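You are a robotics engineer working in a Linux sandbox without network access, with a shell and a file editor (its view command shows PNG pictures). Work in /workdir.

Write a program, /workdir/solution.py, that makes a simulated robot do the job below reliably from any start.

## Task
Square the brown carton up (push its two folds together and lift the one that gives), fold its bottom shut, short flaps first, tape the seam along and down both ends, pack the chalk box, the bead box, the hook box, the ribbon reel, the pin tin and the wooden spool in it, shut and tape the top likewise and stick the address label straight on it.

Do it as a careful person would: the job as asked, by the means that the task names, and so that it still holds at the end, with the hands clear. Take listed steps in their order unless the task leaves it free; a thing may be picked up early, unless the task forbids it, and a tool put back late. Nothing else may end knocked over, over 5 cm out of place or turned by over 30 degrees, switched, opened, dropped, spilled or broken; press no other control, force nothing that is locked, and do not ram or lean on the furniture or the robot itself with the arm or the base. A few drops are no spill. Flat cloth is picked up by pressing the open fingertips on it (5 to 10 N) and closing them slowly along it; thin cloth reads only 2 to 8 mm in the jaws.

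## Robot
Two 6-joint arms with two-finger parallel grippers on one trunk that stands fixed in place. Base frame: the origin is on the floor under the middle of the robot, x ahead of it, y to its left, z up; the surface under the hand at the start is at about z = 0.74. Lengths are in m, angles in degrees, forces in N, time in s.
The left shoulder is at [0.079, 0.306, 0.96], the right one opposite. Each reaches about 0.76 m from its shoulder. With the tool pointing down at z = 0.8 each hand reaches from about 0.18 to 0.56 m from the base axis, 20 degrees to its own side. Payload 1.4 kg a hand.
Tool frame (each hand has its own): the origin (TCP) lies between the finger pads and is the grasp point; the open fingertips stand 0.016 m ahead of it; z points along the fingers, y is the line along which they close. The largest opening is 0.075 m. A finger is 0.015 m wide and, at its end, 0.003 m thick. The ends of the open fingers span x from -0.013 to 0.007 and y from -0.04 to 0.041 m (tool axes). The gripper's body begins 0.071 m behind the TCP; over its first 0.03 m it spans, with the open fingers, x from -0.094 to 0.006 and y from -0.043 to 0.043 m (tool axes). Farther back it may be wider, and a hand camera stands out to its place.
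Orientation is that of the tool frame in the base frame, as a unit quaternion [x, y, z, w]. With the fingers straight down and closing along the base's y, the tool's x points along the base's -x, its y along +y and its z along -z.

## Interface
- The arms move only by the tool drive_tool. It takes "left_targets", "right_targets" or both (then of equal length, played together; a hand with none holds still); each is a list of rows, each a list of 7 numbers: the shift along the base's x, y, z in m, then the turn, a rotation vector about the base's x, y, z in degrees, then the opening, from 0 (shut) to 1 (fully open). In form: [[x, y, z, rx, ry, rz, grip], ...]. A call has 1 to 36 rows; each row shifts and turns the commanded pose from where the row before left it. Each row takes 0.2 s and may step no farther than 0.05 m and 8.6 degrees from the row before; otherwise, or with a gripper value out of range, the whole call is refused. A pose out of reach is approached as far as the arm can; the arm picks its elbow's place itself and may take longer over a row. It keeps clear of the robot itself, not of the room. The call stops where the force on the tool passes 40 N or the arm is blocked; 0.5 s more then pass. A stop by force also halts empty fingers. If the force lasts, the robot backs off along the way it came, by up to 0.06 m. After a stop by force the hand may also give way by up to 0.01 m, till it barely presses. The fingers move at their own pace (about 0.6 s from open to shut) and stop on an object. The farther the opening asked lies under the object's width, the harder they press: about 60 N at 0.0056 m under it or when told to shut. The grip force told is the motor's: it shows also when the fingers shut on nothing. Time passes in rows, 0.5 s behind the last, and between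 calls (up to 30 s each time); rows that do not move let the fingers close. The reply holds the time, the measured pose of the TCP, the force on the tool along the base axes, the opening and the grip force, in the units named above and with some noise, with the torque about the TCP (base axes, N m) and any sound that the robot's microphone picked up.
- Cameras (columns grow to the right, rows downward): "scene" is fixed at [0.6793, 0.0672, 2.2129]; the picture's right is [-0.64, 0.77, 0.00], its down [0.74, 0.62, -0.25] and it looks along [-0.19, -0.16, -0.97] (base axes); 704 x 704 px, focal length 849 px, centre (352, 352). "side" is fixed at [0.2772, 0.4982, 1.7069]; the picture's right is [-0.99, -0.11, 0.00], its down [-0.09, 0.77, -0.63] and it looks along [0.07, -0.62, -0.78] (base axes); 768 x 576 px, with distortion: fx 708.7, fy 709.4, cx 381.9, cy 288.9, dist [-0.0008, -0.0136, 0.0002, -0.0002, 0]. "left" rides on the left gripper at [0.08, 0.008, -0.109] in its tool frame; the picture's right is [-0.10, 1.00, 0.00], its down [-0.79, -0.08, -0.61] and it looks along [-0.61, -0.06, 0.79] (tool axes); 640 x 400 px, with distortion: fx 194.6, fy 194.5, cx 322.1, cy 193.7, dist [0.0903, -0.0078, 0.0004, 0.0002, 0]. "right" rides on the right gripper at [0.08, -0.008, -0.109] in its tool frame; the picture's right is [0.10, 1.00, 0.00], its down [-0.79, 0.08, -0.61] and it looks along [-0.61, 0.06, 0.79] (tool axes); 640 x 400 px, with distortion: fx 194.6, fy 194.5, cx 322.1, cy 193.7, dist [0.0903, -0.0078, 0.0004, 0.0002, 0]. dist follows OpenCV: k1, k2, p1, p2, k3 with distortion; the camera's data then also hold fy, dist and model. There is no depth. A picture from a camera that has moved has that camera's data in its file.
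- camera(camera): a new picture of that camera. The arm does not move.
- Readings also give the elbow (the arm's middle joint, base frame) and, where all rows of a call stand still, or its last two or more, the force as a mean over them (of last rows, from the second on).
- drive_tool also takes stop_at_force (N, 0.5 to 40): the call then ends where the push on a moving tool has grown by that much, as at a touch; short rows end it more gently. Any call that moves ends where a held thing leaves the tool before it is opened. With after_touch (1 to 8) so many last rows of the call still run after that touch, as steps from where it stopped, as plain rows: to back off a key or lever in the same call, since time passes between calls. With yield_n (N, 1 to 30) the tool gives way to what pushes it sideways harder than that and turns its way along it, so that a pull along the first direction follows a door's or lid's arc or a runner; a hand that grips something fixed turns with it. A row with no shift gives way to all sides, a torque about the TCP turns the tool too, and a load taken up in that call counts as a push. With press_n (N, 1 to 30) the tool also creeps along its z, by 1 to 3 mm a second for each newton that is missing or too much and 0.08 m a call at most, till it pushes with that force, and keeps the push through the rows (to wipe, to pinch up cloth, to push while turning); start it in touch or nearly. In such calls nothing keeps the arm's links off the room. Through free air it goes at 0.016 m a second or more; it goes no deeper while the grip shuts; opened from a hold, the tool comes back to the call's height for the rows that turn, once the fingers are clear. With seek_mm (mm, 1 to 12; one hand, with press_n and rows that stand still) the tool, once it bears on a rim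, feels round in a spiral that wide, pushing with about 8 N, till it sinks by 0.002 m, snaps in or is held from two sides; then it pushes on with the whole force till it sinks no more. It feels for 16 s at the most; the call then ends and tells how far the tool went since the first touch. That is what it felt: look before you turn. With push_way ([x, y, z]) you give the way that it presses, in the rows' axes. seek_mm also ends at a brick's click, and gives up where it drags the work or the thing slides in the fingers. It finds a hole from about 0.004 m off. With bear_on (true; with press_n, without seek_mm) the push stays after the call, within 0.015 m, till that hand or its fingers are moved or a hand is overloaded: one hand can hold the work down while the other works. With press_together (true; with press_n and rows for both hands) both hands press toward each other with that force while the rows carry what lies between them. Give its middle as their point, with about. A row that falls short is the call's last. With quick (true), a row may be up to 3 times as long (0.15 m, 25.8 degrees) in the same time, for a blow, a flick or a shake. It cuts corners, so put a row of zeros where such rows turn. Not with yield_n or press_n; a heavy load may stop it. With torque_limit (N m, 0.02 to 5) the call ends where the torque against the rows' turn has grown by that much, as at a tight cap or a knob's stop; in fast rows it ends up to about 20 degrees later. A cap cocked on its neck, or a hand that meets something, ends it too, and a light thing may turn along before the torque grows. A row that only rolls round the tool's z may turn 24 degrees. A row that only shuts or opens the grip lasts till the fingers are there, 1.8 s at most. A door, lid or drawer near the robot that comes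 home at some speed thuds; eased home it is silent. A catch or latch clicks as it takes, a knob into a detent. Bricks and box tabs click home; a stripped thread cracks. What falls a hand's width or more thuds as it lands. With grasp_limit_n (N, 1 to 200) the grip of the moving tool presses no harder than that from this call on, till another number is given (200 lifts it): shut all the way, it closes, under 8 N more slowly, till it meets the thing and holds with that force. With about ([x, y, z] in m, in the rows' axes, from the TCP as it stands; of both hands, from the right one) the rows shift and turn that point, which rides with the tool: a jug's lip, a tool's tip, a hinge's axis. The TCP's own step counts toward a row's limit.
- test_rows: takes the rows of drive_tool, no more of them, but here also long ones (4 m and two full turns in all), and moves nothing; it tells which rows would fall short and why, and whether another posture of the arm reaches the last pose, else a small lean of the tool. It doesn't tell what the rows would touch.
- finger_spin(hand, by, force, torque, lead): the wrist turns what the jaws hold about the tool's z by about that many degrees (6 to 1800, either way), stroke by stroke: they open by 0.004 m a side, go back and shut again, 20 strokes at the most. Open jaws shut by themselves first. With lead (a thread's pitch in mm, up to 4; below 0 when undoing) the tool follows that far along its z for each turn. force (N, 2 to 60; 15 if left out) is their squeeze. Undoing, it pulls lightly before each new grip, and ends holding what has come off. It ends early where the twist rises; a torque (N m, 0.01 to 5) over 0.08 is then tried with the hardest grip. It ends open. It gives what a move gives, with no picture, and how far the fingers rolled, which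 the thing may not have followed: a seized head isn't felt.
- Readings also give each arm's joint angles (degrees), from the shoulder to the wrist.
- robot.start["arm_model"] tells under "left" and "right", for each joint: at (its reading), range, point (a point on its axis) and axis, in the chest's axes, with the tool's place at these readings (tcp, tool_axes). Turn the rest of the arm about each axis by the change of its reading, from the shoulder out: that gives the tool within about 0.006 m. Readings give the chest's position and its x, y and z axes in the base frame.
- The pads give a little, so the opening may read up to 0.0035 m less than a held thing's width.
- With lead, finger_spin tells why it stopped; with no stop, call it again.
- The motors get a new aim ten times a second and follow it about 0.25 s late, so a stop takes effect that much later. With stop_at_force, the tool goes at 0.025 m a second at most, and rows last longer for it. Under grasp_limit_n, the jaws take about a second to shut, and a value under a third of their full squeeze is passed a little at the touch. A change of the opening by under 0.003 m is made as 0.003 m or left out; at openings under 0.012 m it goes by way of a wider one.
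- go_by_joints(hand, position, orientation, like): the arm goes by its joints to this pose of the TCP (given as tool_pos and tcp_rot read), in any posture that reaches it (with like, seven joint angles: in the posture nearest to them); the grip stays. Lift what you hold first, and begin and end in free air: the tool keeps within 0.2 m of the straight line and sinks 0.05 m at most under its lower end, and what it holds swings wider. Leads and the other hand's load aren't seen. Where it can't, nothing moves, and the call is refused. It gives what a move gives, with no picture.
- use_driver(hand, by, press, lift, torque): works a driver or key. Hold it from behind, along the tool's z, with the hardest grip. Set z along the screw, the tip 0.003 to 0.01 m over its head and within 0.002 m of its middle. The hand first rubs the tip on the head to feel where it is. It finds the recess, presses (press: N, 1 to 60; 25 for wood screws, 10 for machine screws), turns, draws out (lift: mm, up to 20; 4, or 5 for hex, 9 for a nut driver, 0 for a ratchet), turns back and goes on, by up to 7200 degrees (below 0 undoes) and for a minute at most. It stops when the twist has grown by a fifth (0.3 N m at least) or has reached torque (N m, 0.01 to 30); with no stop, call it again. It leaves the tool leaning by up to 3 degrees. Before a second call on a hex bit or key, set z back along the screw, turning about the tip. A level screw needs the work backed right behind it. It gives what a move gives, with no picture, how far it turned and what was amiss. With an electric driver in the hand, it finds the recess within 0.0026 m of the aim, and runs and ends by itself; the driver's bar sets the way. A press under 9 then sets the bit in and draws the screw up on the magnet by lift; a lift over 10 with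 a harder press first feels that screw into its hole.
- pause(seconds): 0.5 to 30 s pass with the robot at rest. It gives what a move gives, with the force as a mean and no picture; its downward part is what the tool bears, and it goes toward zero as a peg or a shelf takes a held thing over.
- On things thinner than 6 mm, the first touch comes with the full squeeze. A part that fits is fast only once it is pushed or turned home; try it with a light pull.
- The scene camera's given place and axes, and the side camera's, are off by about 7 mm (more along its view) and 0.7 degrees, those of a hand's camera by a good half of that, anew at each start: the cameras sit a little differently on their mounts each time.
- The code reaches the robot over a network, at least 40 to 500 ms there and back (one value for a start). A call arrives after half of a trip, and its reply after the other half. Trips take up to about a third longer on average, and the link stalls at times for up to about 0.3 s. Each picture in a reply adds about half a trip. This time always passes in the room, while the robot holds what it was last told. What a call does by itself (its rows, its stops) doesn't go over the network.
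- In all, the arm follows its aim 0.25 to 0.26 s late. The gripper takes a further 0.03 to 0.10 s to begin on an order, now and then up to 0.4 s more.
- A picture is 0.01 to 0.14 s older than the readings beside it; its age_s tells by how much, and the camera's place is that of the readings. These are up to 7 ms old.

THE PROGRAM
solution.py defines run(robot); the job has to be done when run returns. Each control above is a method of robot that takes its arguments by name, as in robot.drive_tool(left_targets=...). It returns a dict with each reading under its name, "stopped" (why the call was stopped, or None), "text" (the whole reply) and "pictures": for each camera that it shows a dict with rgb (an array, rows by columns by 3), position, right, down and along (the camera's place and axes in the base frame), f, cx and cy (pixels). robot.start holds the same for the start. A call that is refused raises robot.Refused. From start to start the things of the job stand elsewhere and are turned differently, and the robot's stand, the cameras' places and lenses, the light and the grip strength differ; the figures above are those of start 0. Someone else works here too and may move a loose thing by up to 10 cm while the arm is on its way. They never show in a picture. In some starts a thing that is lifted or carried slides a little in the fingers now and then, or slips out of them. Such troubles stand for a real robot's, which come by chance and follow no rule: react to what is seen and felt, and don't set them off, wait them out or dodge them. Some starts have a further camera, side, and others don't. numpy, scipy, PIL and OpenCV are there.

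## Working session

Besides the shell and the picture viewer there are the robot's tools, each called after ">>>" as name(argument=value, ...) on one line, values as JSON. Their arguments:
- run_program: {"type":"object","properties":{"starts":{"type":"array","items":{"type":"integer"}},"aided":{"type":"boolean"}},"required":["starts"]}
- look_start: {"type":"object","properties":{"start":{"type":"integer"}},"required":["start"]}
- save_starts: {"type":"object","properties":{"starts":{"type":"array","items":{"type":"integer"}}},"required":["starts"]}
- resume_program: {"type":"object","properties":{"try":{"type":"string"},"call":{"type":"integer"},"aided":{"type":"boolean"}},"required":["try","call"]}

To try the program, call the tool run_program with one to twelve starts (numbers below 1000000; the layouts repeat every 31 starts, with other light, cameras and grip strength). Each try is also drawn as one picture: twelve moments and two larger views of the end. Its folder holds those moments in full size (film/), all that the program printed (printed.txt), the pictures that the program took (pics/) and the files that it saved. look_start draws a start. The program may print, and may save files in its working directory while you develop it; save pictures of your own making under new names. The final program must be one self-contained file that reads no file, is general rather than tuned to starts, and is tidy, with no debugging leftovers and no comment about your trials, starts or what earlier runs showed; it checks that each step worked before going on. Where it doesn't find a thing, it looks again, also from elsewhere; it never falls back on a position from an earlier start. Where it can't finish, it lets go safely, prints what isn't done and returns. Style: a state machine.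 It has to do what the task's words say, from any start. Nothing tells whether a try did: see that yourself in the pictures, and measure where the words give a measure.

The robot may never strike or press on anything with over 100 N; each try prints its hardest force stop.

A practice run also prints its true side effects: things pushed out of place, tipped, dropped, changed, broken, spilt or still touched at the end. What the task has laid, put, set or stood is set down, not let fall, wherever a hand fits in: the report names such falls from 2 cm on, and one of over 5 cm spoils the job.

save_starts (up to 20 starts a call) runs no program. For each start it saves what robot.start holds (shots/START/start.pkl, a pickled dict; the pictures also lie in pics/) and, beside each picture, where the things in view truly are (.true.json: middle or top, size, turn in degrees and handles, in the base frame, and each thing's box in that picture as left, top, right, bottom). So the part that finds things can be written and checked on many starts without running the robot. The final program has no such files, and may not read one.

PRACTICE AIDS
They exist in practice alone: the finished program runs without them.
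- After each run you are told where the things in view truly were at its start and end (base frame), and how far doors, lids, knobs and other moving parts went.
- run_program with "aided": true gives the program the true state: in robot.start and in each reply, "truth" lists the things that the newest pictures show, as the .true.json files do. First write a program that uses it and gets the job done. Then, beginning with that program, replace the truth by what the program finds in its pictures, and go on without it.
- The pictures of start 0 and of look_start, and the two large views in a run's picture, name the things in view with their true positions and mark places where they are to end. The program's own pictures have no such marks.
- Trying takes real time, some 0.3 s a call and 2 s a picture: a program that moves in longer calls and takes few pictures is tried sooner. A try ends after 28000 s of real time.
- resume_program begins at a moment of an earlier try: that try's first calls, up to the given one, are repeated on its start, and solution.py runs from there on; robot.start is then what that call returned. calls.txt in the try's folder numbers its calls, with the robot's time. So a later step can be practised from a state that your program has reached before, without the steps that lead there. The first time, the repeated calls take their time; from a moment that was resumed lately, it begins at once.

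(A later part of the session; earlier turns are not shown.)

```bash
cd /workdir; cat src/plan.py
```

```text
from room import *


# ---------------------------------------------------------------- poses for the work on the carton

def lying_flat(middle, yaw):
    e = heading(yaw)
    return Carton(frame(vec(*middle[:2], TABLE + BOARD) - WIDTH / 2 * e, np.column_stack([e, UP, cross(e, UP)])), 2)


def upright(middle, yaw, sealed, **flaps):
    z = TABLE + RIM['N'] + (BOARD if sealed else FLAP)
    return Carton(frame(vec(*middle[:2], z) - WIDTH / 2 * heading(yaw + 90), rz(yaw)), 90, flaps, sealed)


def near_foot(C):
    return vec(*(C.T[:3, 3] - BOARD * C.f)[:2], TABLE)


def tilted(C, angle):
    """A standing carton, tipped toward the robot over its near lower edge."""
    return C.but(about(near_foot(C), turn(C.e, angle)) @ C.T)


def rolled_up(C):
    """The standing carton that would become this lying one if it were tipped over."""
    standing_here = upright(C.middle, C.yaw, C.sealed).but(skew=C.skew)
    return standing_here.but(shifted(standing_here.T, (C.T - tilted(standing_here, 90).T)[:3, 3] * (1, 1, 0)))


def free_room(C, room, blocks):
    """How many millimetres the carton stays clear of the blocks and of the table's front edge."""
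    P = C.points()
    return 1000 * min(distances(P, blocks).min() - 0.008, room.inland(P) - 0.005)


def pin_pose(C, R, along):
    return tipped(C.T[:3, 3] + along * C.e + (RIM['L'] + FLAP) * C.w, R)


def fold_pose(C, R, depth, angle):
    return tipped(C.T[:3, 3] + LENGTH / 2 * C.e + depth * C.w + WIDTH * C.but(skew=angle).g, R)


def plan_squaring(C, blocks):
    """How the left hand pins the lower layer and how the right one lifts the right fold."""
    pins = [(axes(-UP - ahead * C.w + aside * C.e, -C.w), along)
            for ahead, aside, along in variants((0.72, 0.58, 0.45), (0.3, 0.6, 0.9), (0.02, -0.01, -0.04))]
    lifters = [(pointing(C.yaw + 180 + az, dip, roll), depth)
               for az, dip, roll, depth in variants((-10, -35, 15), (63, 55, 72), (90, -90), (0.035, -0.02))]
    margin, lifter = best(lifters, lambda o: (comfort({'right': shifted(fold_pose(C, *o, a), out * C.e)}, 0, blocks) + 300 * out
                                              for a, out in ((2, 0), (90, 0), (135, 0), (2, 0.018))))
    if margin < 0:
        return margin, None
    shapes = {a: blocks + C.but(skew=a).blocks() for a in (135, 2, 90, 60)}

    def margins(option):
        for a in shapes:
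            yield comfort({'left': pin_pose(C, *option), 'right': fold_pose(C, *lifter, a)}, 0, shapes[a])

    margin, pin = best(pins, margins, 12)
    return margin, (pin, lifter)


def folds(C, depth, out=0.011):
    """Points beside the flat carton's two folds, one for each hand."""
    left = C.T[:3, 3] - (LENGTH / 2 + out) * C.e + depth * C.w
    return {'left': left, 'right': left + (LENGTH + WIDTH + 2 * out) * C.e}


ROLLS = (-90, -45, 0, 45, 90)
BITING = [(45, 30, -30), (45, 30, 0), (0, 10, -90), (15, 10, -90), (30, 25, 0), (55, 30, -15), (45, 40, -15), (30, 50, -15),
          (0, 50, 0), (0, 50, -45), (0, 50, -90)]


def clamping(points, hand, option):
    """One of two hands whose shut fingertips hold the carton between them at a pair of points."""
    swing, dip, roll = option
    return tipped(points[hand], pointing(azimuth(points[other(hand)] - points[hand]) + SIDE[hand] * swing, dip, SIDE[hand] * roll))


def plan_clamp(stations, options, enough=15.0):
    """For each hand, how it points while the carton is taken through stations: pairs of points and the blocks there."""
    plans = {}
    for hand in HANDS:
        def margins(option):
            for points, blocks in stations:
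                yield comfort({h: clamping(points, h, o) for h, o in (plans | {hand: option}).items()}, 0, blocks)

        margin, plans[hand] = best(options, margins, enough)
    return margin, plans


def plan_slide(C, goal, blocks):
    def plan(depth):
        return plan_clamp([(folds(c, depth), blocks) for c in (C, goal)], variants((10, 30, -10, 45), (55, 65, 45, 75, 35), ROLLS))

    margin, depth = best((0, 0.04, -0.04, 0.08, -0.08, 0.105), lambda d: [plan(d)[0]], 10)
    return margin, (plan(depth)[1], depth)


def squaring_margins(C, room, blocks):
    yield 1000 * min(distances(C.but(skew=a).points(), blocks).min() for a in (135, 2)) + 3
    yield 1000 * room.inland(pin_pose(C, np.eye(3), 0)[:3, 3]) - 30
    yield plan_squaring(C, blocks)[0]


def squaring_place(C, room, blocks):
    """The nearest place where the flat carton can be squared up."""
    middle = C.T[:3, 3] + WIDTH / 2 * C.e
    yaws = sorted([C.yaw, -110, -102, -94, -86], key=lambda yaw: abs(yaw - C.yaw))
    margin, spot = best_spot(places(*middle[:2], yaws), lambda spot: squaring_margins(lying_flat(*spot), room, blocks), 10)
    return margin, lying_flat(*spot)


def on_far_flap(C, dip, roll, above=0.0):
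    """The hand with its jaws round the edge of the far flap, or with their middle that much above it."""
    R = pointing(C.yaw + 90, dip, roll)
    edge = C.hinge('F')[0] + FLAP * turn(C.e, C.flaps['F']) @ C.w + BOARD / 2 * C.f
    return frame(edge + 0.011 * R[:, 2] + above * cross(C.e, R[:, 2]), R)


def raising(C, end, dip, roll, height):
    """Carton and hand on the way from lying or standing to standing elsewhere, held by the far flap from the third step on.

    The flap of a lying carton first rests on the lower jaw."""
    if C.w[2] < 0.5:
        start, steps = rolled_up(C), [(0, 90, 0, 0.008), (0, 78, 0, 0.015), (0, 62, 0, 0.008), (0.15, 50, 0.7 * height, 0), (0.6, 38, height, 0)]
    else:
        start, steps = C, [(0, 0, 0, 0)] * 3 + [(0, 14, 0, 0), (0, 26, height, 0)]
    poses = []
    for share, tilt, lift, above in steps + [(1, 26, height, 0), (1, 14, 0.002, 0), (1, 7, 0, 0)]:
        c = tilted(start.but(blend(start.T, end.T, share)), tilt)
        c = c.but(shifted(c.T, lift * UP), **C.flaps)
        poses.append((c, on_far_flap(c, float(np.clip(94 - tilt, dip, 79)), roll, above)))
    return poses


def before_shearing(goal):
    """Where an open carton is first set down, as squaring it draws it to the left."""
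    return goal.but(shifted(goal.T, (0 if goal.sealed else 0.018) * goal.e))


def set_down(leaning, roll):
    return on_far_flap(tilted(leaning, -6), 71 if leaning.sealed else 78, roll)


def plan_raising(C, end, blocks):
    def margins(option):
        steps = raising(C, end, *option)
        for T in (backed(steps[0][1], 0.035), backed(set_down(steps[-1][0], option[1]), 0.036)):
            yield comfort({'right': T}, 0.04, blocks) + 4
        for c, T in steps[::-1]:
            yield comfort({'right': T}, 0, blocks)
        for c, T in steps[3:-1]:
            yield 1000 * distances(c.points(), blocks).min()

    return best(variants((30, 37, 44), (-90, 90), (0.02, 0.06)), margins, 8)


SWING_HEIGHT, PIVOT, HANDLE = 0.09, (-0.058, -0.032), (0.0, 0.03)


def ends(C, place, out=0.0, lift=0.0):
    """The points of the two end walls at a place across the carton and up from its middle."""
    return {h: C.middle + place[0] * C.g + (place[1] + lift) * UP - SIDE[h] * (END + out) * C.e for h in HANDS}


def plan_carry(C, goal, blocks):
    stations = [(ends(c, HANDLE, out), blocks + [c.solid()]) for c in (C, goal) for out in (0, 0.02)]
    return plan_clamp(stations, variants((10, 35, 55, 70, 85), (55, 45, 65, 75), ROLLS))


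def swung(C, angle):
    return C.but(shifted(about(ends(C, PIVOT)['left'], turn(C.e, -angle)) @ C.T, SWING_HEIGHT * UP))


def turned_over(C):
    """The lying carton that a standing one swings into. Its open end is now the one that is worked on."""
    T = swung(C, 90).T @ frame(WIDTH * heading(C.skew), rx(180))
    return Carton(shifted(T, (TABLE + BOARD - T[2, 3]) * UP - 0.05 * C.f), 180 - C.skew, sealed=True)


def plan_swing(C, blocks, tried=()):
    around = blocks + [Block(frame(C.middle, rz(C.yaw)), (END, 0.17, 0.2), True)]
    stations = [(ends(C, PIVOT, *place), around) for place in ((0, 0), (0, SWING_HEIGHT), (0.02, 0))]
    return plan_clamp(stations, [option for option in BITING if option not in tried], 8)


def bent(C, k, T, angle):
    """Where a hand that holds a flap comes to be when the flap is bent inward by an angle."""
    p, n, _ = C.hinge(k)
    return about(p, turn(cross(UP, n), angle)) @ T


BEND, PRESS, DEPTH = {'L': 48, 'R': 48, 'N': 88, 'F': 88}, 128, 0.034


def flap_hold(C, k, hand, lean, along, s):
    """The hand on an upright flap: from above near its middle, from the side near its end."""
    p, n, t = C.hinge(k)
    if along < 0.09:
        return frame(p + 0.063 * UP - BOARD / 2 * n + along * t, axes(turn(n, lean) @ -UP, s * n))
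    return frame(p + 0.06 * UP - BOARD / 2 * n - along * SIDE[hand] * t, axes(heading(azimuth(SIDE[hand] * t), lean), s * n))


def plan_bend(C, k, angle, blocks, goal=None):
    """A hand and its hold on a flap, with which it can draw the carton to the goal and bend the flap."""
    goal = goal or C
    here, there = (blocks + c.blocks(without=k) for c in (C, goal))
    if k in 'LR' or angle < 0:
        holds = variants(HANDS[::-1], (0, 15, -15, 30, -30, 45, -45), (0, -0.025, 0.025), (1, -1))
    else:
        holds = [(hand, *hold) for hand in HANDS for hold in variants((20, 10, 30, 0, 40), [0.098], (1, -1))]

    def margins(hold):
        first, last, left = (bent(c, k, flap_hold(c, k, *hold), a) for c, a in ((C, C.flaps[k]), (goal, angle), (goal, 0.55 * angle)))
        for pose, around in ((last, there), (backed(first, 0.045), here), (first, here), (backed(left, 0.04), there)):
            yield comfort({hold[0]: pose}, 0.03, around)

    return best(holds, margins)


def pressing(C, hand, option, angle):
    """The pose with the fingertips on a short flap at an angle, the point that they touch and the way that they push."""
    swing, dip, roll = option
    p, n, _ = C.hinge('L' if hand == 'left' else 'R')
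    c, s = cos_sin(angle)
    point, push = p + 0.06 * (c * UP + s * n), c * n - s * UP
    R = pointing(azimuth(n) + SIDE[hand] * swing, dip - 10 * ramp(-angle, -PRESS, -85), SIDE[hand] * roll)
    return tipped(point - (BOARD + 0.003) * push, R), point, push


def plan_press(C, blocks):
    """For each hand, how it points while it presses its short flap down."""
    shapes = {a: blocks + C.but(L=a, R=a).blocks() for a in (PRESS, 30, 90)}
    options = variants((0, 15, 30, -15, 45), (55, 62, 70), (0, 20, -20, 40, -40))
    plans = {}
    for hand in HANDS:
        def margins(option):
            for a in shapes:
                yield comfort({h: pressing(C, h, o, a)[0] for h, o in (plans | {hand: option}).items()}, 0, shapes[a])

        margin, plans[hand] = best(options, margins)
    return margin, plans


def astride(C, k, option, opening, depth):
    """The hand with one jaw on the outside of an end wall and its fingertips at a depth under the crease."""
    _, dip, along, roll = option
    p, n, t = C.hinge(k)
    return tipped(p + (opening / 2 - BOARD) * n + along * t - depth * UP, pointing(azimuth(t), dip, roll))


def plan_squeeze(C, k, blocks):
    around = blocks + C.but(L=90, R=90).blocks(without=k)

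    def margins(option):
        for opening, depth in ((0.07, -0.05), (0.056, DEPTH), (0.014, DEPTH)):
            yield comfort({option[0]: astride(C, k, option, opening, depth)}, opening, around)

    return best(variants(HANDS[::-1], (84, 78, 90, 96), (-0.03, -0.045, -0.015), [0]), margins, 6)


# ---------------------------------------------------------------- poses for the work with the tape gun

ROLLER, ROLLER_RADIUS, GUN_MIDDLE, GUN_WEIGHT = vec(0.232, -0.035, 0), 0.014, vec(0.112, 0.01, 0), 3.7
GUN_BALLS = np.array([[u, v, 0, r] for u, v, r in [
    (-0.04, 0, 0.022), (-0.015, 0, 0.022), (0.01, 0, 0.022), (0.06, 0.005, 0.028), (0.1, 0.025, 0.035),
    (0.127, 0.05, 0.035), (0.127, 0, 0.035), (0.152, 0.025, 0.035), (0.19, -0.015, 0.03), (0.228, -0.03, 0.03)]])
PLAIN_HOLDS = [frame((0.05, 0, 0), pointing(0, dip)) for dip in (70, 60)]
WORK_HOLD = frame((0.04, 0, 0), pointing(0, 65, 180))


def gun_load(hold):
    return np.column_stack([apply(inv(hold), GUN_BALLS[:, :3]), GUN_BALLS[:, 3]])


def lying_gun(place, yaw):
    return frame((*place[:2], TABLE + 0.029), rz(yaw))


def over_gun(G, hold):
    """The pose above a lying gun from which the hand's camera sees all of it."""
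    return backed(G @ frame((0.1 * max(hold[0, 0], 0), 0, 0)) @ hold, 0.1)


def gun_margins(G, hold, blocks):
    for T in (G @ hold, backed(G @ hold, 0.07), over_gun(G, hold)):
        yield comfort({'right': T}, 0.05, blocks)


def plan_plain_hold(lies, blocks):
    """The hold with which the gun can be taken from one place to another."""
    return best(PLAIN_HOLDS, lambda hold: (margin for G in lies for margin in gun_margins(G, hold, blocks)), 8)


def gun_rest(home, room, blocks):
    """Where the gun can lie so that it can be taken with either hold: near its home or else left of the carton."""
    def margins(spot):
        G = lying_gun(*spot)
        P = apply(G, GUN_BALLS[:, :3])
        yield 1000 * min((distances(P, blocks) - GUN_BALLS[:, 3]).min() - 0.01, room.inland(P[3:]) - 0.02)
        yield from gun_margins(G, WORK_HOLD, blocks)
        yield plan_plain_hold([G], blocks)[0] + 2

    margin, spot = best_spot(places(home.place[0] - 0.02, home.place[1] + 0.02, (30, 38, 46, 54, 62, 70)), margins, 10)
    if margin < 6:
        margin, spot = best([spot] + places(0.42, 0.02, (-30, -38, -22, -46, -54)), margins)
    return margin, lying_gun(*spot)


def working_gun(C, along, up, slope):
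    """The gun with its roller over the seam and its handle rising toward the left at a slope."""
    c, s = cos_sin(slope)
    u, v = c * C.e - s * UP, s * C.e + c * UP
    return frame(C.top + along * C.e + up * UP, np.column_stack([u, v, cross(u, v)])) @ frame(-ROLLER)


PALM_SIDE = vec(-0.044, 0.043, -0.075)


def paddle_pose(C, option):
    swing, dip = option
    return frame(C.top - 0.05 * C.e, pointing(C.yaw + swing, dip, -90)) @ frame(-PALM_SIDE)


def steady_pose(C, option):
    swing, dip, roll = option
    return tipped(C.top - 0.075 * C.e + 0.058 * C.f, pointing(C.yaw + swing, dip, roll))


def plan_holder(C, blocks, pose, options, gun_places):
    """How the left hand holds the carton down while the gun works at some places."""
    guns = [working_gun(C, *place) @ WORK_HOLD for place in gun_places]
    load, around = gun_load(WORK_HOLD)[:-2], blocks + [C.solid()]

    def margins(option):
        T = shifted(pose(C, option), 0.02 * UP)
        yield comfort({'left': T}, 0, around)
        for gun in guns:
            yield comfort({'left': T, 'right': gun}, 0, blocks, load)

    return best(options, margins)


def plan_paddle(C, blocks):
    return plan_holder(C, blocks, paddle_pose, variants((0, -8, 8), (10, 14)), [(0.16, -0.06, 88), (0.06, 0.014, 88)])


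def plan_steady(C, blocks):
    return plan_holder(C, blocks, steady_pose, variants((-48, -38, -58), (18, 26), (-30, -50, -10)),
                       [(-0.13, -0.055, 38), (-0.15, -0.055, 55), (-0.11, 0.014, 45), (-0.04, 0.014, 60)])


# ---------------------------------------------------------------- poses for packing

FLOOR = TABLE + 0.008

# A slot is a place along and across the carton, from its middle, and a height over its floor.
SLOTS = {'chalk box': (0.047, 0.035, 0), 'bead box': (-0.004, 0.035, 0), 'hook box': (-0.055, 0.035, 0),
         'ribbon reel': (-0.04, -0.02, 0), 'pin tin': (0.045, -0.02, 0), 'wooden spool': (0.002, -0.034, 0)}
TIPPING = 77


def column(slot):
    """Whether a slot is in the left end of the carton (-1), its middle (0) or its right end (1)."""
    return round(slot[0] / 0.05)


def crosswise(slot):
    """How the jaws are turned against an item that goes into a slot."""
    return 0 if column(slot) else 90


def girth(kind, yaw):
    """How wide an item is between jaws that are turned by a yaw from its own."""
    return SIZES[kind][int(abs(wrap(yaw, 180)) < 45)]


def gape(kind, yaw):
    """How far the jaws open to take an item that they are turned against by a yaw."""
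    c, s = cos_sin(abs(wrap(yaw, 90)) if STENCILS[kind].period else 0)
    return (girth(kind, yaw) + 0.018 * s) / c + 0.018


def on_item(kind, place, yaw, lean, offset=0.0, tilt=0.0, middle=0.0):
    """The hand on an item on the table. It leans away from its camera's side, and its grip is off the middle the same way.

    It holds the item near its top, or at the height of its middle if that is given."""
    R, height = rz(yaw) @ rx(tilt) @ pointing(0, 90 + lean), SIZES[kind][2]
    if middle:
        return backed(frame(vec(*place[:2], TABLE + middle), R), 0.011)
    lowest = min((R @ (x, y, TIP[2]))[2] for x in (-0.008, 0.008) for y in (-0.032, 0.032))
    return frame(vec(*place[:2], TABLE + max(0.004 - lowest, min(height - 0.014, height / 2 + 0.007))) + offset * heading(yaw), R)


def in_slot(C, name, slot, flip, lean, offset, tilt):
    """The hand that sets an item on its near or far edge in a slot."""
    place = vec(*C.middle[:2], FLOOR) + slot @ np.array([C.e, C.g, UP])
    edge = place - math.copysign(girth(name, crosswise(slot)) / 2, tilt) * C.f
    return about(edge, turn(C.e, tilt)) @ shifted(on_item(name, place, C.yaw + flip, lean, offset), (place[2] - TABLE) * UP)


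def plan_slot(C, name, slot):
    walls, opening, boxy = C.blocks(), girth(name, crosswise(slot)) + 0.008, name in BOXES and column(slot)

    def margins(option):
        T = in_slot(C, name, *option)
        yield comfort({'right': T}, opening, walls) + 5
        yield comfort({'right': shifted(T, 0.19 * UP)}, opening, walls)

    flips = [180 * (column(slot) > 0)] if column(slot) else [0, 180]
    tilts = range(6, 30, 3) if slot[1] > 0.015 else range(6, -16, -3)
    return best(variants([slot], flips, range(0, 34, 2), (0, 0.005, 0.01) if boxy else [0], tilts), margins)


def slot_blocks(name, slot):
    return item_blocks(name, slot, crosswise(slot), slot[2])


def headroom(along):
    """How high an item may reach there without keeping a short flap from being creased."""
    return float(np.clip(0.092 - math.sqrt(max(FLAP ** 2 - (LENGTH / 2 - abs(along)) ** 2, 0)), 0.029, 0.085))


def free_slots(name, contents):
    """The slots that an item can go into, the best first. The contents are blocks round the middle of the carton."""
    packed = [block for blocks in contents.values() for block in blocks]
    reserved = [slot_blocks(n, SLOTS[n]) for n in ITEMS if n not in (name, *contents)]

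    def height(P, gap):
        return max([2 * b.half[2] for b in packed if distances(P, [b]).min() < gap], default=0.0)

    def footprint(slot):
        return np.vstack([apply(b.T, SHELL[SHELL[:, 2] == 0] * b.half * share) * (1, 1, 0) + (TABLE + 0.01) * UP
                          for b in slot_blocks(name, slot) for share in (0.5, 1)])

    if not height(footprint(SLOTS[name]), -0.0045):
        return [SLOTS[name]]
    slots = []
    for x, y in itertools.product(np.arange(-5, 6) * 0.01, np.arange(-5, 6) * 0.007):
        P, middle = footprint((x, y, 0)), vec(x, y, TABLE + 0.01)
        fingers = middle + np.outer((1, -1), (0, girth(name, crosswise((x, y))) / 2, 0))
        up = max(height(P, 0.002), height(fingers, 0.009))
        if up + ITEMS[name][2] <= headroom(np.abs(P[:, 0]).max()):
            cost = math.dist((x, y), SLOTS[name][:2]) + 0.03 * sum(distances(P, blocks).min() < 0 for blocks in reserved)
            slots.append((cost + 6 * up + 0.3 * (height(middle[None], -0.009) < up), (x, y, up)))
    return [slot for _, slot in sorted(slots)[:15]]


def grip_margins(hand, T, opening, blocks):
    return (comfort({hand: pose}, opening, blocks) for pose in (T, over_item(T)))


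def over_item(T):
    return shifted(backed(T, 0.03), 0.05 * UP)


def plan_grip(hand, seen, quarter, slant, blocks):
    """The best take of an item with a given hand and slant; quarter is that of the jaws on a box.

    A take is the hand, its yaw against the item's and its slant."""
    if STENCILS[seen.kind].period:
        yaws = quarter + vec(0, 180)
    else:
        yaws = azimuth(seen.place - arm_base(hand)) - seen.yaw + vec(*sorted(range(-105, 106, 15), key=abs))
    return best([(hand, yaw, slant) for yaw in yaws], lambda take: grip_margins(hand, taking(seen, take), gape(seen.kind, quarter), blocks))


def taking(seen, take):
    return on_item(seen.kind, seen.place, seen.yaw + take[1], *take[2])


def plan_take(seen, blocks):
    """The plainest take of an item by either hand."""
    def margins(take):
        hand, yaw, slant = take
        opening = gape(seen.kind, yaw)
        cost = 0.15 * abs(slant[2]) + 300 * (opening - gape(seen.kind, 0))
        yield 3000 * (OPEN + 0.006 - opening)
        for margin in grip_margins(hand, taking(seen, take), opening, blocks):
            yield min(margin, 12 + 0.1 * margin - cost)

    most = min(28, 750 * SIZES[seen.kind][2])
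    options = variants(HANDS, (0, 180, 90, -90), (0, 15, -15, 28, -28, 45), (0, -15, 15, -30, 30, -42, -50), (0, 0.5, -0.5, 1, -1))
    options = [(hand, quarter + askew, (lean, 0, share * most, 0)) for hand, quarter, askew, lean, share in options]
    for step in (7, 5, 3, 2):
        hand, yaw, (lean, _, tilt, _) = best(options, margins, 12)[1]
        options = [(hand, yaw + a, (lean + b, 0, np.clip(tilt + c, -most, most), 0)) for a, b, c in variants(*[(0, step, -step)] * 3)]
    return best(options, margins, 12)


def plan_tipping(seen, blocks):
    """A take of an item on its side or end from which the hand can swing over to lay it flat."""
    quarter, slants = 90 * seen.kind.endswith('side'), [(lean, 0, 0, SIZES[seen.kind][2] / 2) for lean in (36, -42, 30)]
    return max((plan_grip(hand, seen, quarter, slant, blocks) for hand in HANDS for slant in slants), key=lambda plan: plan[0])


def tipped_flat(name, take):
    """What the take of a tipped item has become once it lies flat."""
    hand, yaw, (lean, *_) = take
    return hand, yaw, (lean - math.copysign(TIPPING, lean), 0, 0, ITEMS[name][2] / 2 + 0.006)


def plan_put(kind, take, wanted, room, blocks):
    """Where the hand that has taken an item puts it, if possible so that it lies as wanted, and the hand's pose there."""
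    hand, yaw, (lean, offset, tilt, middle) = take
    quarter, slant = yaw - wrap(yaw, 90), (lean, offset, tilt / 2, middle)

    def margins(spot):
        yield 1000 * (min(distances(spot.place[None], blocks)[0], room.inland(spot.place) - 0.01) - STENCILS[kind].radius - 0.002)
        yield max(wanted(spot)[0] - 4, 2) if wanted else 20
        yield plan_grip(hand, spot, quarter, slant, blocks)[0]

    spots = places(0.37, 0.04, range(0, 180, 20) if STENCILS[kind].period else [0])
    margin, spot = best((Sighting(kind, vec(*p, TABLE + 0.01), turned) for p, turned in spots), margins, 12)
    return margin, (spot, taking(spot, plan_grip(hand, spot, quarter, slant, blocks)[1]))


def plan_packing(C, name, contents, blocks):
    """How an item goes into the carton, and a function that plans the right hand's take of it where it is seen."""
    slot = best(free_slots(name, contents) or [SLOTS[name]], lambda slot: [plan_slot(C, name, slot)[0]], 2)[1]
    way_in = plan_slot(C, name, slot)[1]
    return way_in, lambda seen: plan_grip('right', seen, crosswise(slot), (*way_in[2:4], 0, 0), blocks)


def packing_margins(C, blocks):
    for k in 'LR':
        yield plan_squeeze(C, k, blocks)[0] + 5
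    yield plan_slot(C, 'pin tin', SLOTS['pin tin'])[0] + 6
    yield from short_flap_margins(C, blocks)


# ---------------------------------------------------------------- poses for the label; its x runs away from the held end

def on_feeder(seen):
    return frame(seen.place, rz(seen.yaw + 90))


def label_place(C):
    return frame(C.top - 0.031 * C.f, rz(C.yaw))


def label_hold(swing, dip, side):
    return frame(vec(-0.048, 0, 0.006) - 0.006 * heading(swing), axes(heading(swing, dip), side * UP))


def between_pads(L, hold):
    """The frame in which the held end of the label lies flat between the pads; L is the level one."""
    return L @ about(vec(LABEL_HELD, 0, 0), turn(cross(UP, hold[:3, 2]), -math.degrees(math.asin(hold[2, 2]))))


def over_label(T):
    return shifted(backed(T, 0.04), 0.07 * UP)


def plan_label(seen, C, blocks):
    around = blocks + [C.solid()]

    def margins(option):
        take, lay = (L @ label_hold(*option) for L in (on_feeder(seen), label_place(C)))
        for T in (take, backed(take, 0.035), over_label(take), shifted(take, 0.12 * UP), shifted(lay, 0.04 * UP - 0.07 * C.e)):
            yield comfort({'left': T}, 0.035, around)
        yield comfort({'left': shifted(lay, 0.005 * UP)}, 0, around) + 5

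    return best(variants((0, -12, 12, -24, 24, -36, 36), (17, 24, 30), (1, -1)), margins, 8)


def dab(L, R, spot, up=0.0, force=0.0):
    point = apply(L, (*spot, up))
    return loaded('right', tipped(point, R), [(-force * UP, point)])


def plan_dab(C, left, blocks):
    """How the right hand points while it presses the label on, with the left one at a pose or away."""
    def margins(R):
        for x in (0.06, -0.05 if left is None else 0.02):
            poses = {'right': tipped(apply(label_place(C), (x, 0, 0)), R)} | ({} if left is None else {'left': shifted(left, 0.012 * UP)})
            yield comfort(poses, 0, blocks + [C.solid()])

    return best((pointing(C.yaw + swing, dip) for swing, dip in variants((95, 110, 80), (62, 70, 54))), margins)


# ---------------------------------------------------------------- places for the carton

def places(x, y, yaws):
    """Places round a preferred one, the nearest first."""
    steps = np.arange(-7, 8) * 0.02
    grid = sorted(itertools.product(steps, steps, range(len(yaws))), key=lambda p: math.hypot(p[0], p[1], 0.025 * p[2]))
    return [((x + dx, y + dy), yaws[i]) for dx, dy, i in grid]


def best_spot(spots, margins, enough):
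    """The best of the spots or, if none is good enough, of those close round that one."""
    (x, y), yaw = best(spots, margins, enough)[1]
    steps = variants(*[(0, 0.007, -0.007, 0.014, -0.014)] * 2, (0, 3, -3))
    return best([((x + dx, y + dy), yaw + turned) for dx, dy, turned in steps], margins, enough)


def best_place(spots, sealed, margins, room, blocks, enough=11.0):
    def all_margins(spot):
        C = upright(*spot, sealed)
        yield free_room(C, room, blocks)
        yield from margins(C, blocks)

    margin, spot = best_spot(spots, all_margins, enough)
    return margin, upright(*spot, sealed)


def short_flap_margins(C, blocks):
    for hand in HANDS:
        yield max(spare(hand, ik(hand, pressing(C, hand, (swing, 55, 0), PRESS)[0])) for swing in (0, 30))
    yield plan_press(C, blocks)[0]
    for k in 'LR':
        yield plan_squeeze(C, k, blocks)[0] + 5
        yield plan_bend(C, k, BEND[k], blocks)[0]


def swinging_margins(C, blocks, start, end):
    C = C.but(**SHUT)
    yield 1000 * min(distances(c.points(), blocks).min() for c in (swung(C, 30), swung(C, 60), turned_over(C))) - 10
    yield plan_raising(turned_over(C), end, blocks)[0] + 4
    yield plan_swing(C, blocks)[0]
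    yield plan_carry(start, C, blocks)[0] + 6


def taping_margins(C, blocks):
    for place in ((0.16, -0.06, 88), (-0.13, -0.055, 38)):
        yield comfort({'right': working_gun(C, *place) @ WORK_HOLD}, 0.02, blocks, gun_load(WORK_HOLD)[:-1])
    yield comfort({'left': paddle_pose(C, (0, 10))}, 0, blocks)
    yield plan_paddle(C, blocks)[0]
    yield plan_steady(C, blocks)[0]


def sealing_margins(C, blocks):
    yield from taping_margins(C, blocks)
    for k in 'FN':
        yield plan_bend(C.but(L=85, R=85, N=40 * (k == 'F')), k, BEND[k], blocks)[0] + 2


FOLDING_SPOTS = places(0.42, -0.17, (-78, -86, -70))
SEALING_SPOTS = places(0.475, -0.22, (-52, -57, -47, -62, -42))
SWINGING_SPOTS = places(0.5, -0.2, (-76, -84, -68))
PACKING_SPOTS = places(0.44, -0.22, (-72, -78, -66))
WORK_ZONE = standing((0.56, -0.25), 12, (0.52, 0.4, 0.05))
```

```bash
cd /workdir; cat src/job.py src/job1.py
```

```text
from job5 import *


# ---------------------------------------------------------------- the state machine

TRIES = 7


class Job(Labeller):
    """Each state does one step, checks it and returns the next state. After trouble it is entered anew."""

    def __init__(self, robot):
        super().__init__(robot)
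        self.troubles = (Trouble, robot.Refused)
        self.gun_home = self.way_in = None
        self.guesses, self.seams = [], 0
        self.labelled = False

    def survey(self):
        self.carton, self.room = None, Room()
        self.park()
        scene = self.eyes.look('scene')
        flat = self.find('flat carton', [scene])
        scene.spread = vec(0, 0, 0.015, 0, 0, 0) + 1e-6
        fit = Fit(lying_flat(flat.place, flat.yaw), loose(0.012, 3), [scene])
        self.carton, self.eyes.scene_move = fit.shape, fit.moves[0] @ self.eyes.scene_move
        self.eyes.place(scene)
        for name in ('rod block', 'sheet'):
            self.note(name, [scene])
            self.room.anchor()
        views = self.true_up(scene)
        for name in ('rod block', 'tape gun', 'sheet', 'label', *ITEMS):
            self.note(name, views[:1])
            self.room.anchor()
        self.gun_home = self.room.seen['tape gun']
        return self.clear_bench

    def clear_bench(self):
        """Puts aside the items that lie where the carton will be worked on, or behind that place."""
        C = upright(*PACKING_SPOTS[0], True)
        for name in ITEMS:
            seen, blocks = self.room.seen[name], self.around(name)
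            if distances(seen.place[None], [WORK_ZONE])[0] < 0:
                margin, take = plan_take(seen, blocks)
                blocks += C.blocks() + [WORK_ZONE]
                further, put = plan_put(seen.kind, take, plan_packing(C, name, {}, blocks)[1], self.room, blocks)
                if min(margin, further) > 0:
                    self.lift_item(name, take)
                    self.put_item(*put)
        return self.make_room

    def make_room(self):
        self.park()
        self.review()
        C, blocks = self.locate(loose(0.01, 3, 3), ()), self.room.blocks()
        margin = min(squaring_margins(C, self.room, blocks))
        if margin < 6:
            better, goal = squaring_place(C, self.room, blocks)
            TRACE('slide', margin, better, goal.middle - C.middle, goal.yaw - C.yaw)
            if better > margin + 3:
                self.slide_flat(goal)
                self.locate(loose(0.01, 4))
        return self.square

    def square(self):
        self.guesses = [self.carton.but(skew=a) for a in (2, 25, 50, 78)]
        self.open_up()
        if self.locate(loose(0.006, 2, 8, 3, 3)).skew < 55:
            raise Trouble('the carton has folded up again')
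        return self.stand

    def spot(self, spots, margins, what, sealed=False):
        goal = required(best_place(spots, sealed or self.carton.sealed, margins, self.room, self.room.blocks()), what)
        TRACE('goal', goal.middle, goal.yaw)
        return goal

    def stand(self):
        """Brings the carton, open end up and squared, to a place where it can be worked on."""
        C = self.carton
        self.review()
        spots, margins = (PACKING_SPOTS, packing_margins) if C.sealed else (FOLDING_SPOTS, short_flap_margins)
        lying, askew = C.w[2] < 0.5, not C.sealed and abs(C.skew - 90) > 5.5 and min(C.flaps[k] for k in 'LR') < 14
        if not (lying or askew or min(margins(C, self.room.blocks())) < 1):
            return self.fetch if C.sealed else self.fold_short

        def all_margins(goal, blocks):
            yield plan_raising(C, before_shearing(goal), blocks)[0] + 5
            yield from margins(goal, blocks)

        if self.packed:
            self.bend('F', -1, self.spot(spots, margins, 'shift the carton'))
        else:
            self.guesses = [C, self.spot(spots, all_margins, 'stand the carton up')]
            self.raise_up(self.guesses[1])
        self.locate(loose(0.008, 3, 4, 3, 4))
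        return self.stand

    def fold_short(self):
        for k in 'NF':
            if self.carton.flaps[k] > 3.5 and min(self.carton.flaps[s] for s in 'LR') < 12:
                self.bend(k, -10)
                self.locate(loose(0.008, 3, 3, 2, 5))
        for k in 'RL':
            if self.carton.flaps[k] < 14:
                self.bend(k, BEND[k])
                if self.locate(loose(0.008, 3, 3, 8, 2)).flaps[k] < 14:
                    raise Trouble('a short flap has not bent')
        if min(self.carton.flaps[k] for k in 'LR') < 58:
            self.press_short_flaps()
            self.locate(loose(0.008, 3, 3, 8, 2))
        return self.crease_short

    def crease_short(self):
        for k in 'RLRLRL':
            if self.carton.flaps[k] < 86:
                self.squeeze(k)
                if min(self.carton.flaps[s] for s in 'LR') >= 86:
                    self.locate(loose(0.008, 3, 2, 6, 2))
        if min(self.carton.flaps[k] for k in 'LR') < 85:
            raise Trouble('the short flaps do not stay down')
        return self.fold_long

    def fold_long(self):
        self.review()
        goal = self.spot(SEALING_SPOTS, sealing_margins, 'tape the seam')
        for k in 'NF':
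            if self.carton.flaps[k] < 28:
                self.bend(k, BEND[k], goal)
                if self.locate(loose(0.01, 4, 1.5, 3, 8)).flaps[k] < 28:
                    raise Trouble('a long flap has not bent')
        return self.take_gun

    def take_gun(self):
        """Takes the gun for work, after placing the carton and the gun for that if need be."""
        seen = self.room.seen['tape gun']
        if min(taping_margins(self.carton, self.room.blocks('tape gun'))) < 1:
            self.carry(self.spot(SEALING_SPOTS, taping_margins, 'tape the seam'))
            self.locate(loose(0.008, 3, 1, 2, 4))
        elif min(gun_margins(lying_gun(seen.place, seen.yaw), WORK_HOLD, self.around('tape gun'))) < 1:
            self.move_gun(required(gun_rest(self.gun_home, self.room, self.around('tape gun')), 'turn the tape gun round'))
        else:
            self.lift_gun(WORK_HOLD)
            return self.tape
        return self.take_gun

    def tape(self):
        self.guesses = [self.carton, self.carton.but(**SHUT)]
        self.tape_seam()
        return self.check_tape

    def check_tape(self):
        self.guesses = [self.carton.but(**SHUT), self.carton.but(N=43, F=43)]
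        self.rest_gun()
        if min(self.locate(loose(0.008, 3, 1, 0, 6), HANDS, (), self.guesses).flaps.values()) < 80:
            return self.take_gun
        self.seams += 1
        near_home = gap(self.room.seen['tape gun'].T, self.gun_home.T)[0] < 0.2
        return self.turn_round if near_home and self.seams < 2 else self.return_gun

    def rest_gun(self):
        if self.hold is not None:
            margin, rest = gun_rest(self.gun_home, self.room, self.around())
            self.lay_gun(rest if margin > 1 else lying_gun(self.gun_place.place, self.gun_place.yaw))

    def turn_round(self):
        self.review()
        end = self.spot(PACKING_SPOTS, packing_margins, 'pack the carton', True)
        self.carry(self.spot(SWINGING_SPOTS, lambda C, blocks: swinging_margins(C, blocks, self.carton, end), 'turn the carton over'))
        self.locate(loose(0.008, 3, 1))
        return self.lay_on_side

    def lay_on_side(self):
        self.guesses = [self.carton, turned_over(self.carton)]
        self.swing_over()
        if not self.locate(loose(0.015, 4, 1.5, 1, 2), HANDS, (), self.guesses).sealed:
            raise Trouble('the carton has not swung over')
        return self.stand

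    def fetch(self):
        """Takes the next item as it has to go into the carton, or first puts it where it can be taken so."""
        waiting = [name for name in ITEMS if name not in self.packed]
        if not waiting:
            self.locate(loose(0.008, 3, 1, 2, 2))
            return self.fold_short
        relays = []
        for name in waiting:
            seen, blocks = self.room.seen[name], self.around(name)
            flat = alike(seen.kind, name)
            if flat:
                self.way_in, wanted = plan_packing(self.carton, name, self.packed | {'bumps': self.bumps}, blocks)
            else:
                wanted = functools.partial(plan_tipping, blocks=blocks)
            margin, take = wanted(seen)
            if margin > 4:
                if flat:
                    self.lift_item(name, take)
                    return self.stow
                further, put = plan_put(name, tipped_flat(name, take), None, self.room, blocks)
            else:
                margin, take = plan_take(seen, blocks)
                further, put = plan_put(seen.kind, take, wanted, self.room, blocks)
            relays.append((min(margin + 3, further), (name, take, put)))
            if relays[-1][0] > 2.5:
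                break
        name, take, put = required(max(relays, key=lambda r: r[0]), 'take an item')
        self.lift_item(name, take)
        self.put_item(*put)
        return self.fetch

    def stow(self):
        if self.held:
            self.set_inside(self.way_in)
        return self.fetch

    def return_gun(self):
        home = self.gun_home
        self.move_gun(lying_gun(home.place, home.yaw))
        self.park()
        self.note('tape gun')
        d, a = gap(self.room.seen['tape gun'].T, home.T)
        if d > 0.02 or a > 10:
            raise Trouble('the tape gun is not back in its place')
        return self.turn_round if self.seams < 2 else self.stick_label

    def stick_label(self):
        if not self.labelled:
            if self.label is None:
                self.peel()
            self.lay_label()
        return self.smooth_label

    def smooth_label(self):
        self.locate(loose(0.006, 2))
        askew = self.dab_label()
        self.park()
        print('Done.' if abs(askew) < 5 else 'Not done: the label is %.0f degrees askew.' % abs(askew))

    def free_hands(self):
        """Lets go of the carton, notes what has left the fingers, takes both hands into the open and empties them."""
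        arms = self.arms
        if self.labelled:
            self.label, arms.load['left'], arms.opening['left'] = None, NO_LOAD, max(arms.opening['left'], 0.012)
        for hand in HANDS:
            pinching = not len(arms.load[hand]) and arms.width(hand) > arms.opening[hand] + 0.0008
            arms.play({hand: [arms.pose(hand)] * 4}, {hand: min(OPEN, arms.width(hand) + 0.025)} if pinching else None)
        if self.hold is not None and arms.width('right') < 0.012:
            self.lose('tape gun', 'right')
        if self.held and not self.still_held():
            self.lose(self.held[0], self.held[2][0])
        for hand in HANDS:
            arms.withdraw(hand, self.around())
        if self.held:
            self.put_back()
        self.rest_gun()
        self.park([h for h in HANDS if not len(arms.load[h])])

    def lose(self, name, hand):
        """Notes that a thing has left a hand. Till it is seen again, it is taken to lie under it."""
        self.hold = self.held = None
        self.arms.weight[hand], self.arms.load[hand] = (0.0, TIP), NO_LOAD
        self.room.seen[name] = Sighting(name, vec(*self.arms.tip(hand)[:2], TABLE + STENCILS[name].height), self.gun_home.yaw, 0.0)
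        self.fallen.add(name)

    def regroup(self, state):
        """Finds out how things stand after trouble, and returns the state to go on with."""
        self.free_hands()
        if state == self.survey:
            return state
        guesses = [C for C in dict.fromkeys((self.carton, *self.guesses)) if max(abs(C.w[2]), abs(C.f[2])) > 0.9999]
        C = self.locate(loose(0.012, 4, 1.5 if self.seams else 8, 8, 8), [h for h in HANDS if not len(self.arms.load[h])], (), guesses)
        for name in [name for name, seen in self.room.seen.items() if not seen.score]:
            (self.seek if name in ITEMS else self.note)(name)
        self.review()
        if C.w[2] < 0.5 and state != self.clear_bench:
            return self.stand if C.skew > 55 else self.make_room
        if state in (self.fold_short, self.crease_short, self.fetch) and max(C.flaps[k] for k in 'NF') < 10:
            return self.stand
        return self.take_gun if state == self.tape else state

    def give_up(self):
        for step in (self.free_hands, self.park):
            try:
                step()
            except self.troubles as trouble:
                print('While letting go:', trouble)
        steps = [('shutting and taping the bottom', self.seams > 0), *[('packing the ' + name, name in self.packed) for name in ITEMS],
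                 ('shutting and taping the top', self.seams > 1), ('sticking the label on', self.labelled), ('tidying up', False)]
        print('Not done:', ', '.join(step for step, done in steps if not done) + '.')

    def run(self, state):
        """Goes from state to state. Gives up where one is entered too often without the job getting on."""
        entries, upset = collections.Counter(), False
        while state:
            stage = (state.__name__, self.seams, len(self.packed))
            entries[stage] += 1
            if entries[stage] > TRIES * (1 + (state == self.fetch)):
                return self.give_up()
            try:
                if upset:
                    state, upset = self.regroup(state), False
                CHECKPOINT(self, state)
                self.guesses = [self.carton]
                state = state()
            except self.troubles as trouble:
                print('Trouble in %s: %s' % (state.__name__, trouble))
                BLAME()
                upset = True


def run(robot):
    job = Job(robot)
    job.run(job.survey)
from eyes import *


# ---------------------------------------------------------------- keeping track of things

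SURE = {'flat carton': 0.35, 'rod block': 0.45, 'sheet': 0.55, 'label': 0.72, 'tape gun': 0.8}


def loose(place=0.008, yaw=3.0, skew=0.0, short=0.0, long=0.0, tilt=0.0):
    """How far the carton's pose and shape may be from what is thought."""
    return vec(place, place, 0.002 * tilt, tilt, tilt, yaw, skew, short, short, long, long) + 1e-6


class Bench:
    """What the robot knows of the bench and the carton, and how it finds that out."""

    def __init__(self, robot):
        self.arms = Arms(robot)
        self.eyes = Eyes(robot, self.arms)
        self.room = Room()
        self.carton = self.hold = self.gun_place = self.held = self.label = None
        self.slippery, self.bumps, self.fallen, self.packed = [], [], set(), {}

    def around(self, *without):
        """All that a travelling arm has to keep clear of."""
        return self.room.blocks(*without) + (self.carton.blocks() if self.carton else [])

    def park(self, hands=HANDS):
        for hand in sorted(hands, key=lambda h: -self.arms.pose(h)[2, 3]):
            self.arms.park(hand, self.around())

    def go(self, hand, T, opening=None, blocks=None, **options):
        """Takes a hand to T; the other one, if it is idle and in the way, makes room."""
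        goal = arm_balls(hand, reach(hand, T), self.arms.shape(hand))
        if arms_gap(goal, self.arms.balls(other(hand))) < 0.1:
            self.park([other(hand)])
        self.arms.travel(hand, T, self.around() if blocks is None else blocks, opening, **options)

    def go_both(self, poses, opening):
        goals = {h: arm_balls(h, reach(h, poses[h]), hand_balls(opening)) for h in HANDS}
        for hand in sorted(HANDS, key=lambda h: -min(arms_gap(goals[h], self.arms.balls(other(h))), 0.1)):
            self.arms.travel(hand, poses[hand], self.around(), opening)

    def region(self, name):
        """Where a thing is looked for: middle, reach, yaw, its swing, and the places that others take up."""
        room = self.room
        if name == 'flat carton':
            return vec(0.47, -0.22, TABLE), (0.28, 0.35), -88, 48
        if room.bench is None:
            ahead = {'rod block': (0.06, 0.5, 0), 'tape gun': (-0.07, -0.34, 0)}[name]
            return self.carton.middle + ahead, 0.2, 5, 25
        yaw = azimuth(room.bench[:3, 0])
        if name == 'tape gun' and name in room.seen:
            return room.seen[name].place, 0.25 if name in self.fallen else 0.15, room.seen[name].yaw, 180 if name in self.fallen else 60
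        if name in Room.LANDMARKS:
            T = room.bench @ Room.LANDMARKS[name]
            return T[:3, 3], 0.13, azimuth(T[:3, 0]), 25
        if name == 'sheet':
            return apply(room.bench, (0.43, 0.48, 0)), 0.13, yaw, 25
        if name == 'label':
            return apply(room.bench, (0.37, 0.82, 0)), 0.2, yaw - 90, 55
        others = [b for n in room.seen if n not in (name, 'rod block') for b in room.shapes(n)]
        taken = [standing(apply(room.bench, (*p, 0)), yaw, (1, 1, 0.2)) for p in ((-0.5, 0.8), (-0.5, 0), (0.4, 1.45))]
        taken += [Block(b.T, b.half + 0.012) for b in others]
        taken += [Block(shifted(b.T, lift * UP), b.half + 0.008) for b in self.carton.blocks() for lift in (0.015, 0.035)]
        if name in self.fallen:
            return apply(room.bench, (0.3, 0.5, 0)), (0.38, 0.55), 0, 180, vacancy(taken, others + [self.carton.solid()] + self.carton.blocks())
        return apply(room.bench, (0.23, 0.74, 0)), 0.29, 0, 180, vacancy(taken)

    def views_of(self, target, reach):
        """One view after another of a patch of the table: the scene camera's, then the hands' from several sides."""
        yield self.eyes.look('scene')
        hands = sorted(HANDS, key=lambda h: np.linalg.norm(target - arm_base(h)))
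        for i, (x, y) in enumerate(((0, 0), (-0.5, 0), (0.5, 0), (0, -0.5), (0, 0.5))):
            hand = hands[i == 3]
            if self.eyes.watch(hand, target + np.max(reach) * vec(x, y, 0), 0.15, self.around(), 25 * i, distances=(0.3, 0.36, 0.43)):
                yield self.eyes.look(hand)
                yield self.eyes.look('scene')

    def sight(self, view, name, *region, **options):
        """The best match of a thing in a view; one that has fallen may lie in any way."""
        kinds = [kind for kind in FALLEN if kind.startswith(name) and name in self.fallen] or [name]
        seen = max((search(view, kind, *region, **options) for kind in kinds), key=lambda s: s.score)
        yaw, period = self.room.seen.get(name, seen).yaw, min(STENCILS[seen.kind].period, 180 if name in ITEMS else 360)
        return Sighting(seen.kind, seen.place, yaw + wrap(seen.yaw - yaw, period or 1e-6), seen.score)

    def find(self, name, views=()):
        """Looks for a thing on the table, first in the given views and then in new ones."""
        region = self.region(name)
        patch = (self.room.seen[name].place, 0.3) if name in self.room.seen else region[:2]
        for view in itertools.chain(views, self.views_of(*patch)):
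            sighting = self.sight(view, name, *region)
            if sighting.score > SURE.get(name, 0.6):
                return sighting
        self.fallen.add(name)
        raise Trouble('the %s was not found' % name)

    def note(self, name, views=()):
        self.room.seen[name] = self.find(name, views)

    def approach(self, hand, name, hover, opening):
        """Takes a hand over a thing and checks that it has not been moved, from there or else from elsewhere."""
        was = self.room.seen[name]
        self.go(hand, hover(was), opening)
        seen = self.sight(self.eyes.look(hand), name, was.place, 0.03, was.yaw, 180 if name in ITEMS else 30)
        unclear = seen.score < 0.8 * SURE.get(name, 0.6)
        if unclear:
            self.park()
            seen = self.find(name)
        self.room.seen[name] = seen
        if math.dist(seen.place[:2], was.place[:2]) > 0.016 or abs(seen.yaw - was.yaw) > 12 or not alike(seen.kind, was.kind):
            raise Trouble('the %s is not where it was seen' % name)
        if unclear:
            self.go(hand, hover(seen), opening)
        return seen

    def review(self):
        """Checks with the scene camera that the loose things in its sight are still in their places."""
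        view = self.eyes.look('scene')
        for name in [n for n in ('tape gun', 'label', *ITEMS) if n in self.room.seen]:
            was, eye = self.room.seen[name], view.T[:3, 3]
            P = np.array([apply(was.T, (*p, 0)) + d for p, _, _ in STENCILS[name].parts for d in 0.025 * SHELL[SHELL[:, 2] == 0][::3]])
            far = np.linalg.norm(P - eye, axis=1, keepdims=True)
            if view.shows(P).all() and first_hits(eye, (P - eye) / far, self.carton.blocks())[0].min() > 8:
                sure = SURE.get(name, 0.6)
                if search(view, was.kind, was.place, 0.004, was.yaw, 0).score < 0.75 * sure:
                    seen = self.sight(view, name, *self.region(name))
                    TRACE('review', name, seen.score, seen.place - was.place)
                    self.room.seen[name] = seen if seen.score > sure else was

    def true_up(self, scene):
        """Views the flat carton from many poses to learn how the arms and cameras truly lie. Returns the views."""
        arms, C, sightings, views = self.arms, self.carton, [], []
        blocks = [Block(b.T, b.half + 0.025) for b in self.around()] + [standing((0.6, 0), 0, (0.85, 2, 0.1))]
        for hand in HANDS:
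            poses = [T for T in vantages(hand, C.middle, (0.29, 0.38)) if spare(hand, ik(hand, T)) > 10
                     and comfort({hand: T}, 0, blocks) > 10 and T[2, 3] > TABLE + 0.14]
            joints = np.array([ik(hand, T) for T in poses]) * vec(2, 2, 2, 1, 1, 0.7)
            picked = [0]
            while len(picked) < 5:
                picked.append(int(np.linalg.norm(joints[:, None] - joints[picked], axis=2).min(axis=1).argmax()))
            for i in sorted(picked[1:], key=lambda k: joints[k, 5]) + [0]:
                arms.travel(hand, poses[i], blocks, 0)
                view = self.eyes.look(hand)
                fit = Fit(C, loose(0, 0), [view])
                views.append(view)
                if fit.found > 80 and fit.support > 0.5:
                    sightings.append((hand, view.reads[hand], fit.moves[0] @ view.tool @ arms.truing[hand].mount,
                                      fit.P[-6:, -6:] * np.outer(view.spread, view.spread)))
            arms.park(hand, blocks)
        again = Fit(C, loose(0.006, 1.5), [self.eyes.look('scene')])
        if again.support < 0.5 or np.linalg.norm(again.shape.middle - C.middle) > 0.004:
            raise Trouble('the carton moved while it was measured')
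        truing, slide, misses = calibrate(sightings, C.middle)
        if min(sum(s[0] == h and m < 60 for s, m in zip(sightings, misses)) for h in HANDS) < 3:
            raise Trouble('the views of the carton do not agree')
        arms.true_up(truing)
        self.carton, self.eyes.doubt = C.but(slide @ C.T), 1.0
        scene.pivot, scene.spread = scene.T[:3, 3], vec(0.007, 0.007, 0.012, 0.7, 0.7, 0.7)
        self.eyes.scene_move = Fit(self.carton, loose(0, 0), [scene]).moves[0] @ self.eyes.scene_move
        return [self.eyes.place(view) for view in [scene] + views]

    def locate(self, spread, watchers=HANDS, cameras=(), guesses=()):
        """Fits the carton to the pictures of the scene camera, of some hands that go to look and of other cameras."""
        watchers = [h for h in watchers if self.eyes.watch(h, self.carton.middle, 0.16, self.around())]
        views, guesses = [self.eyes.look(camera) for camera in ('scene', *watchers, *cameras)], guesses or [self.carton]
        fits = [Fit(C, spread, views) for C in guesses]
        if max(fit.support for fit in fits) < 0.6:
            fits += [Fit(roughly(views[0], C), np.maximum(2 * spread, loose(0.015, 6)), views) for C in guesses]
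        fit = max(fits, key=lambda f: f.support * f.found ** 0.15)
        if fit.support < 0.4:
            raise Trouble('the carton does not look as it should')
        self.carton = fit.shape
        return self.carton
```

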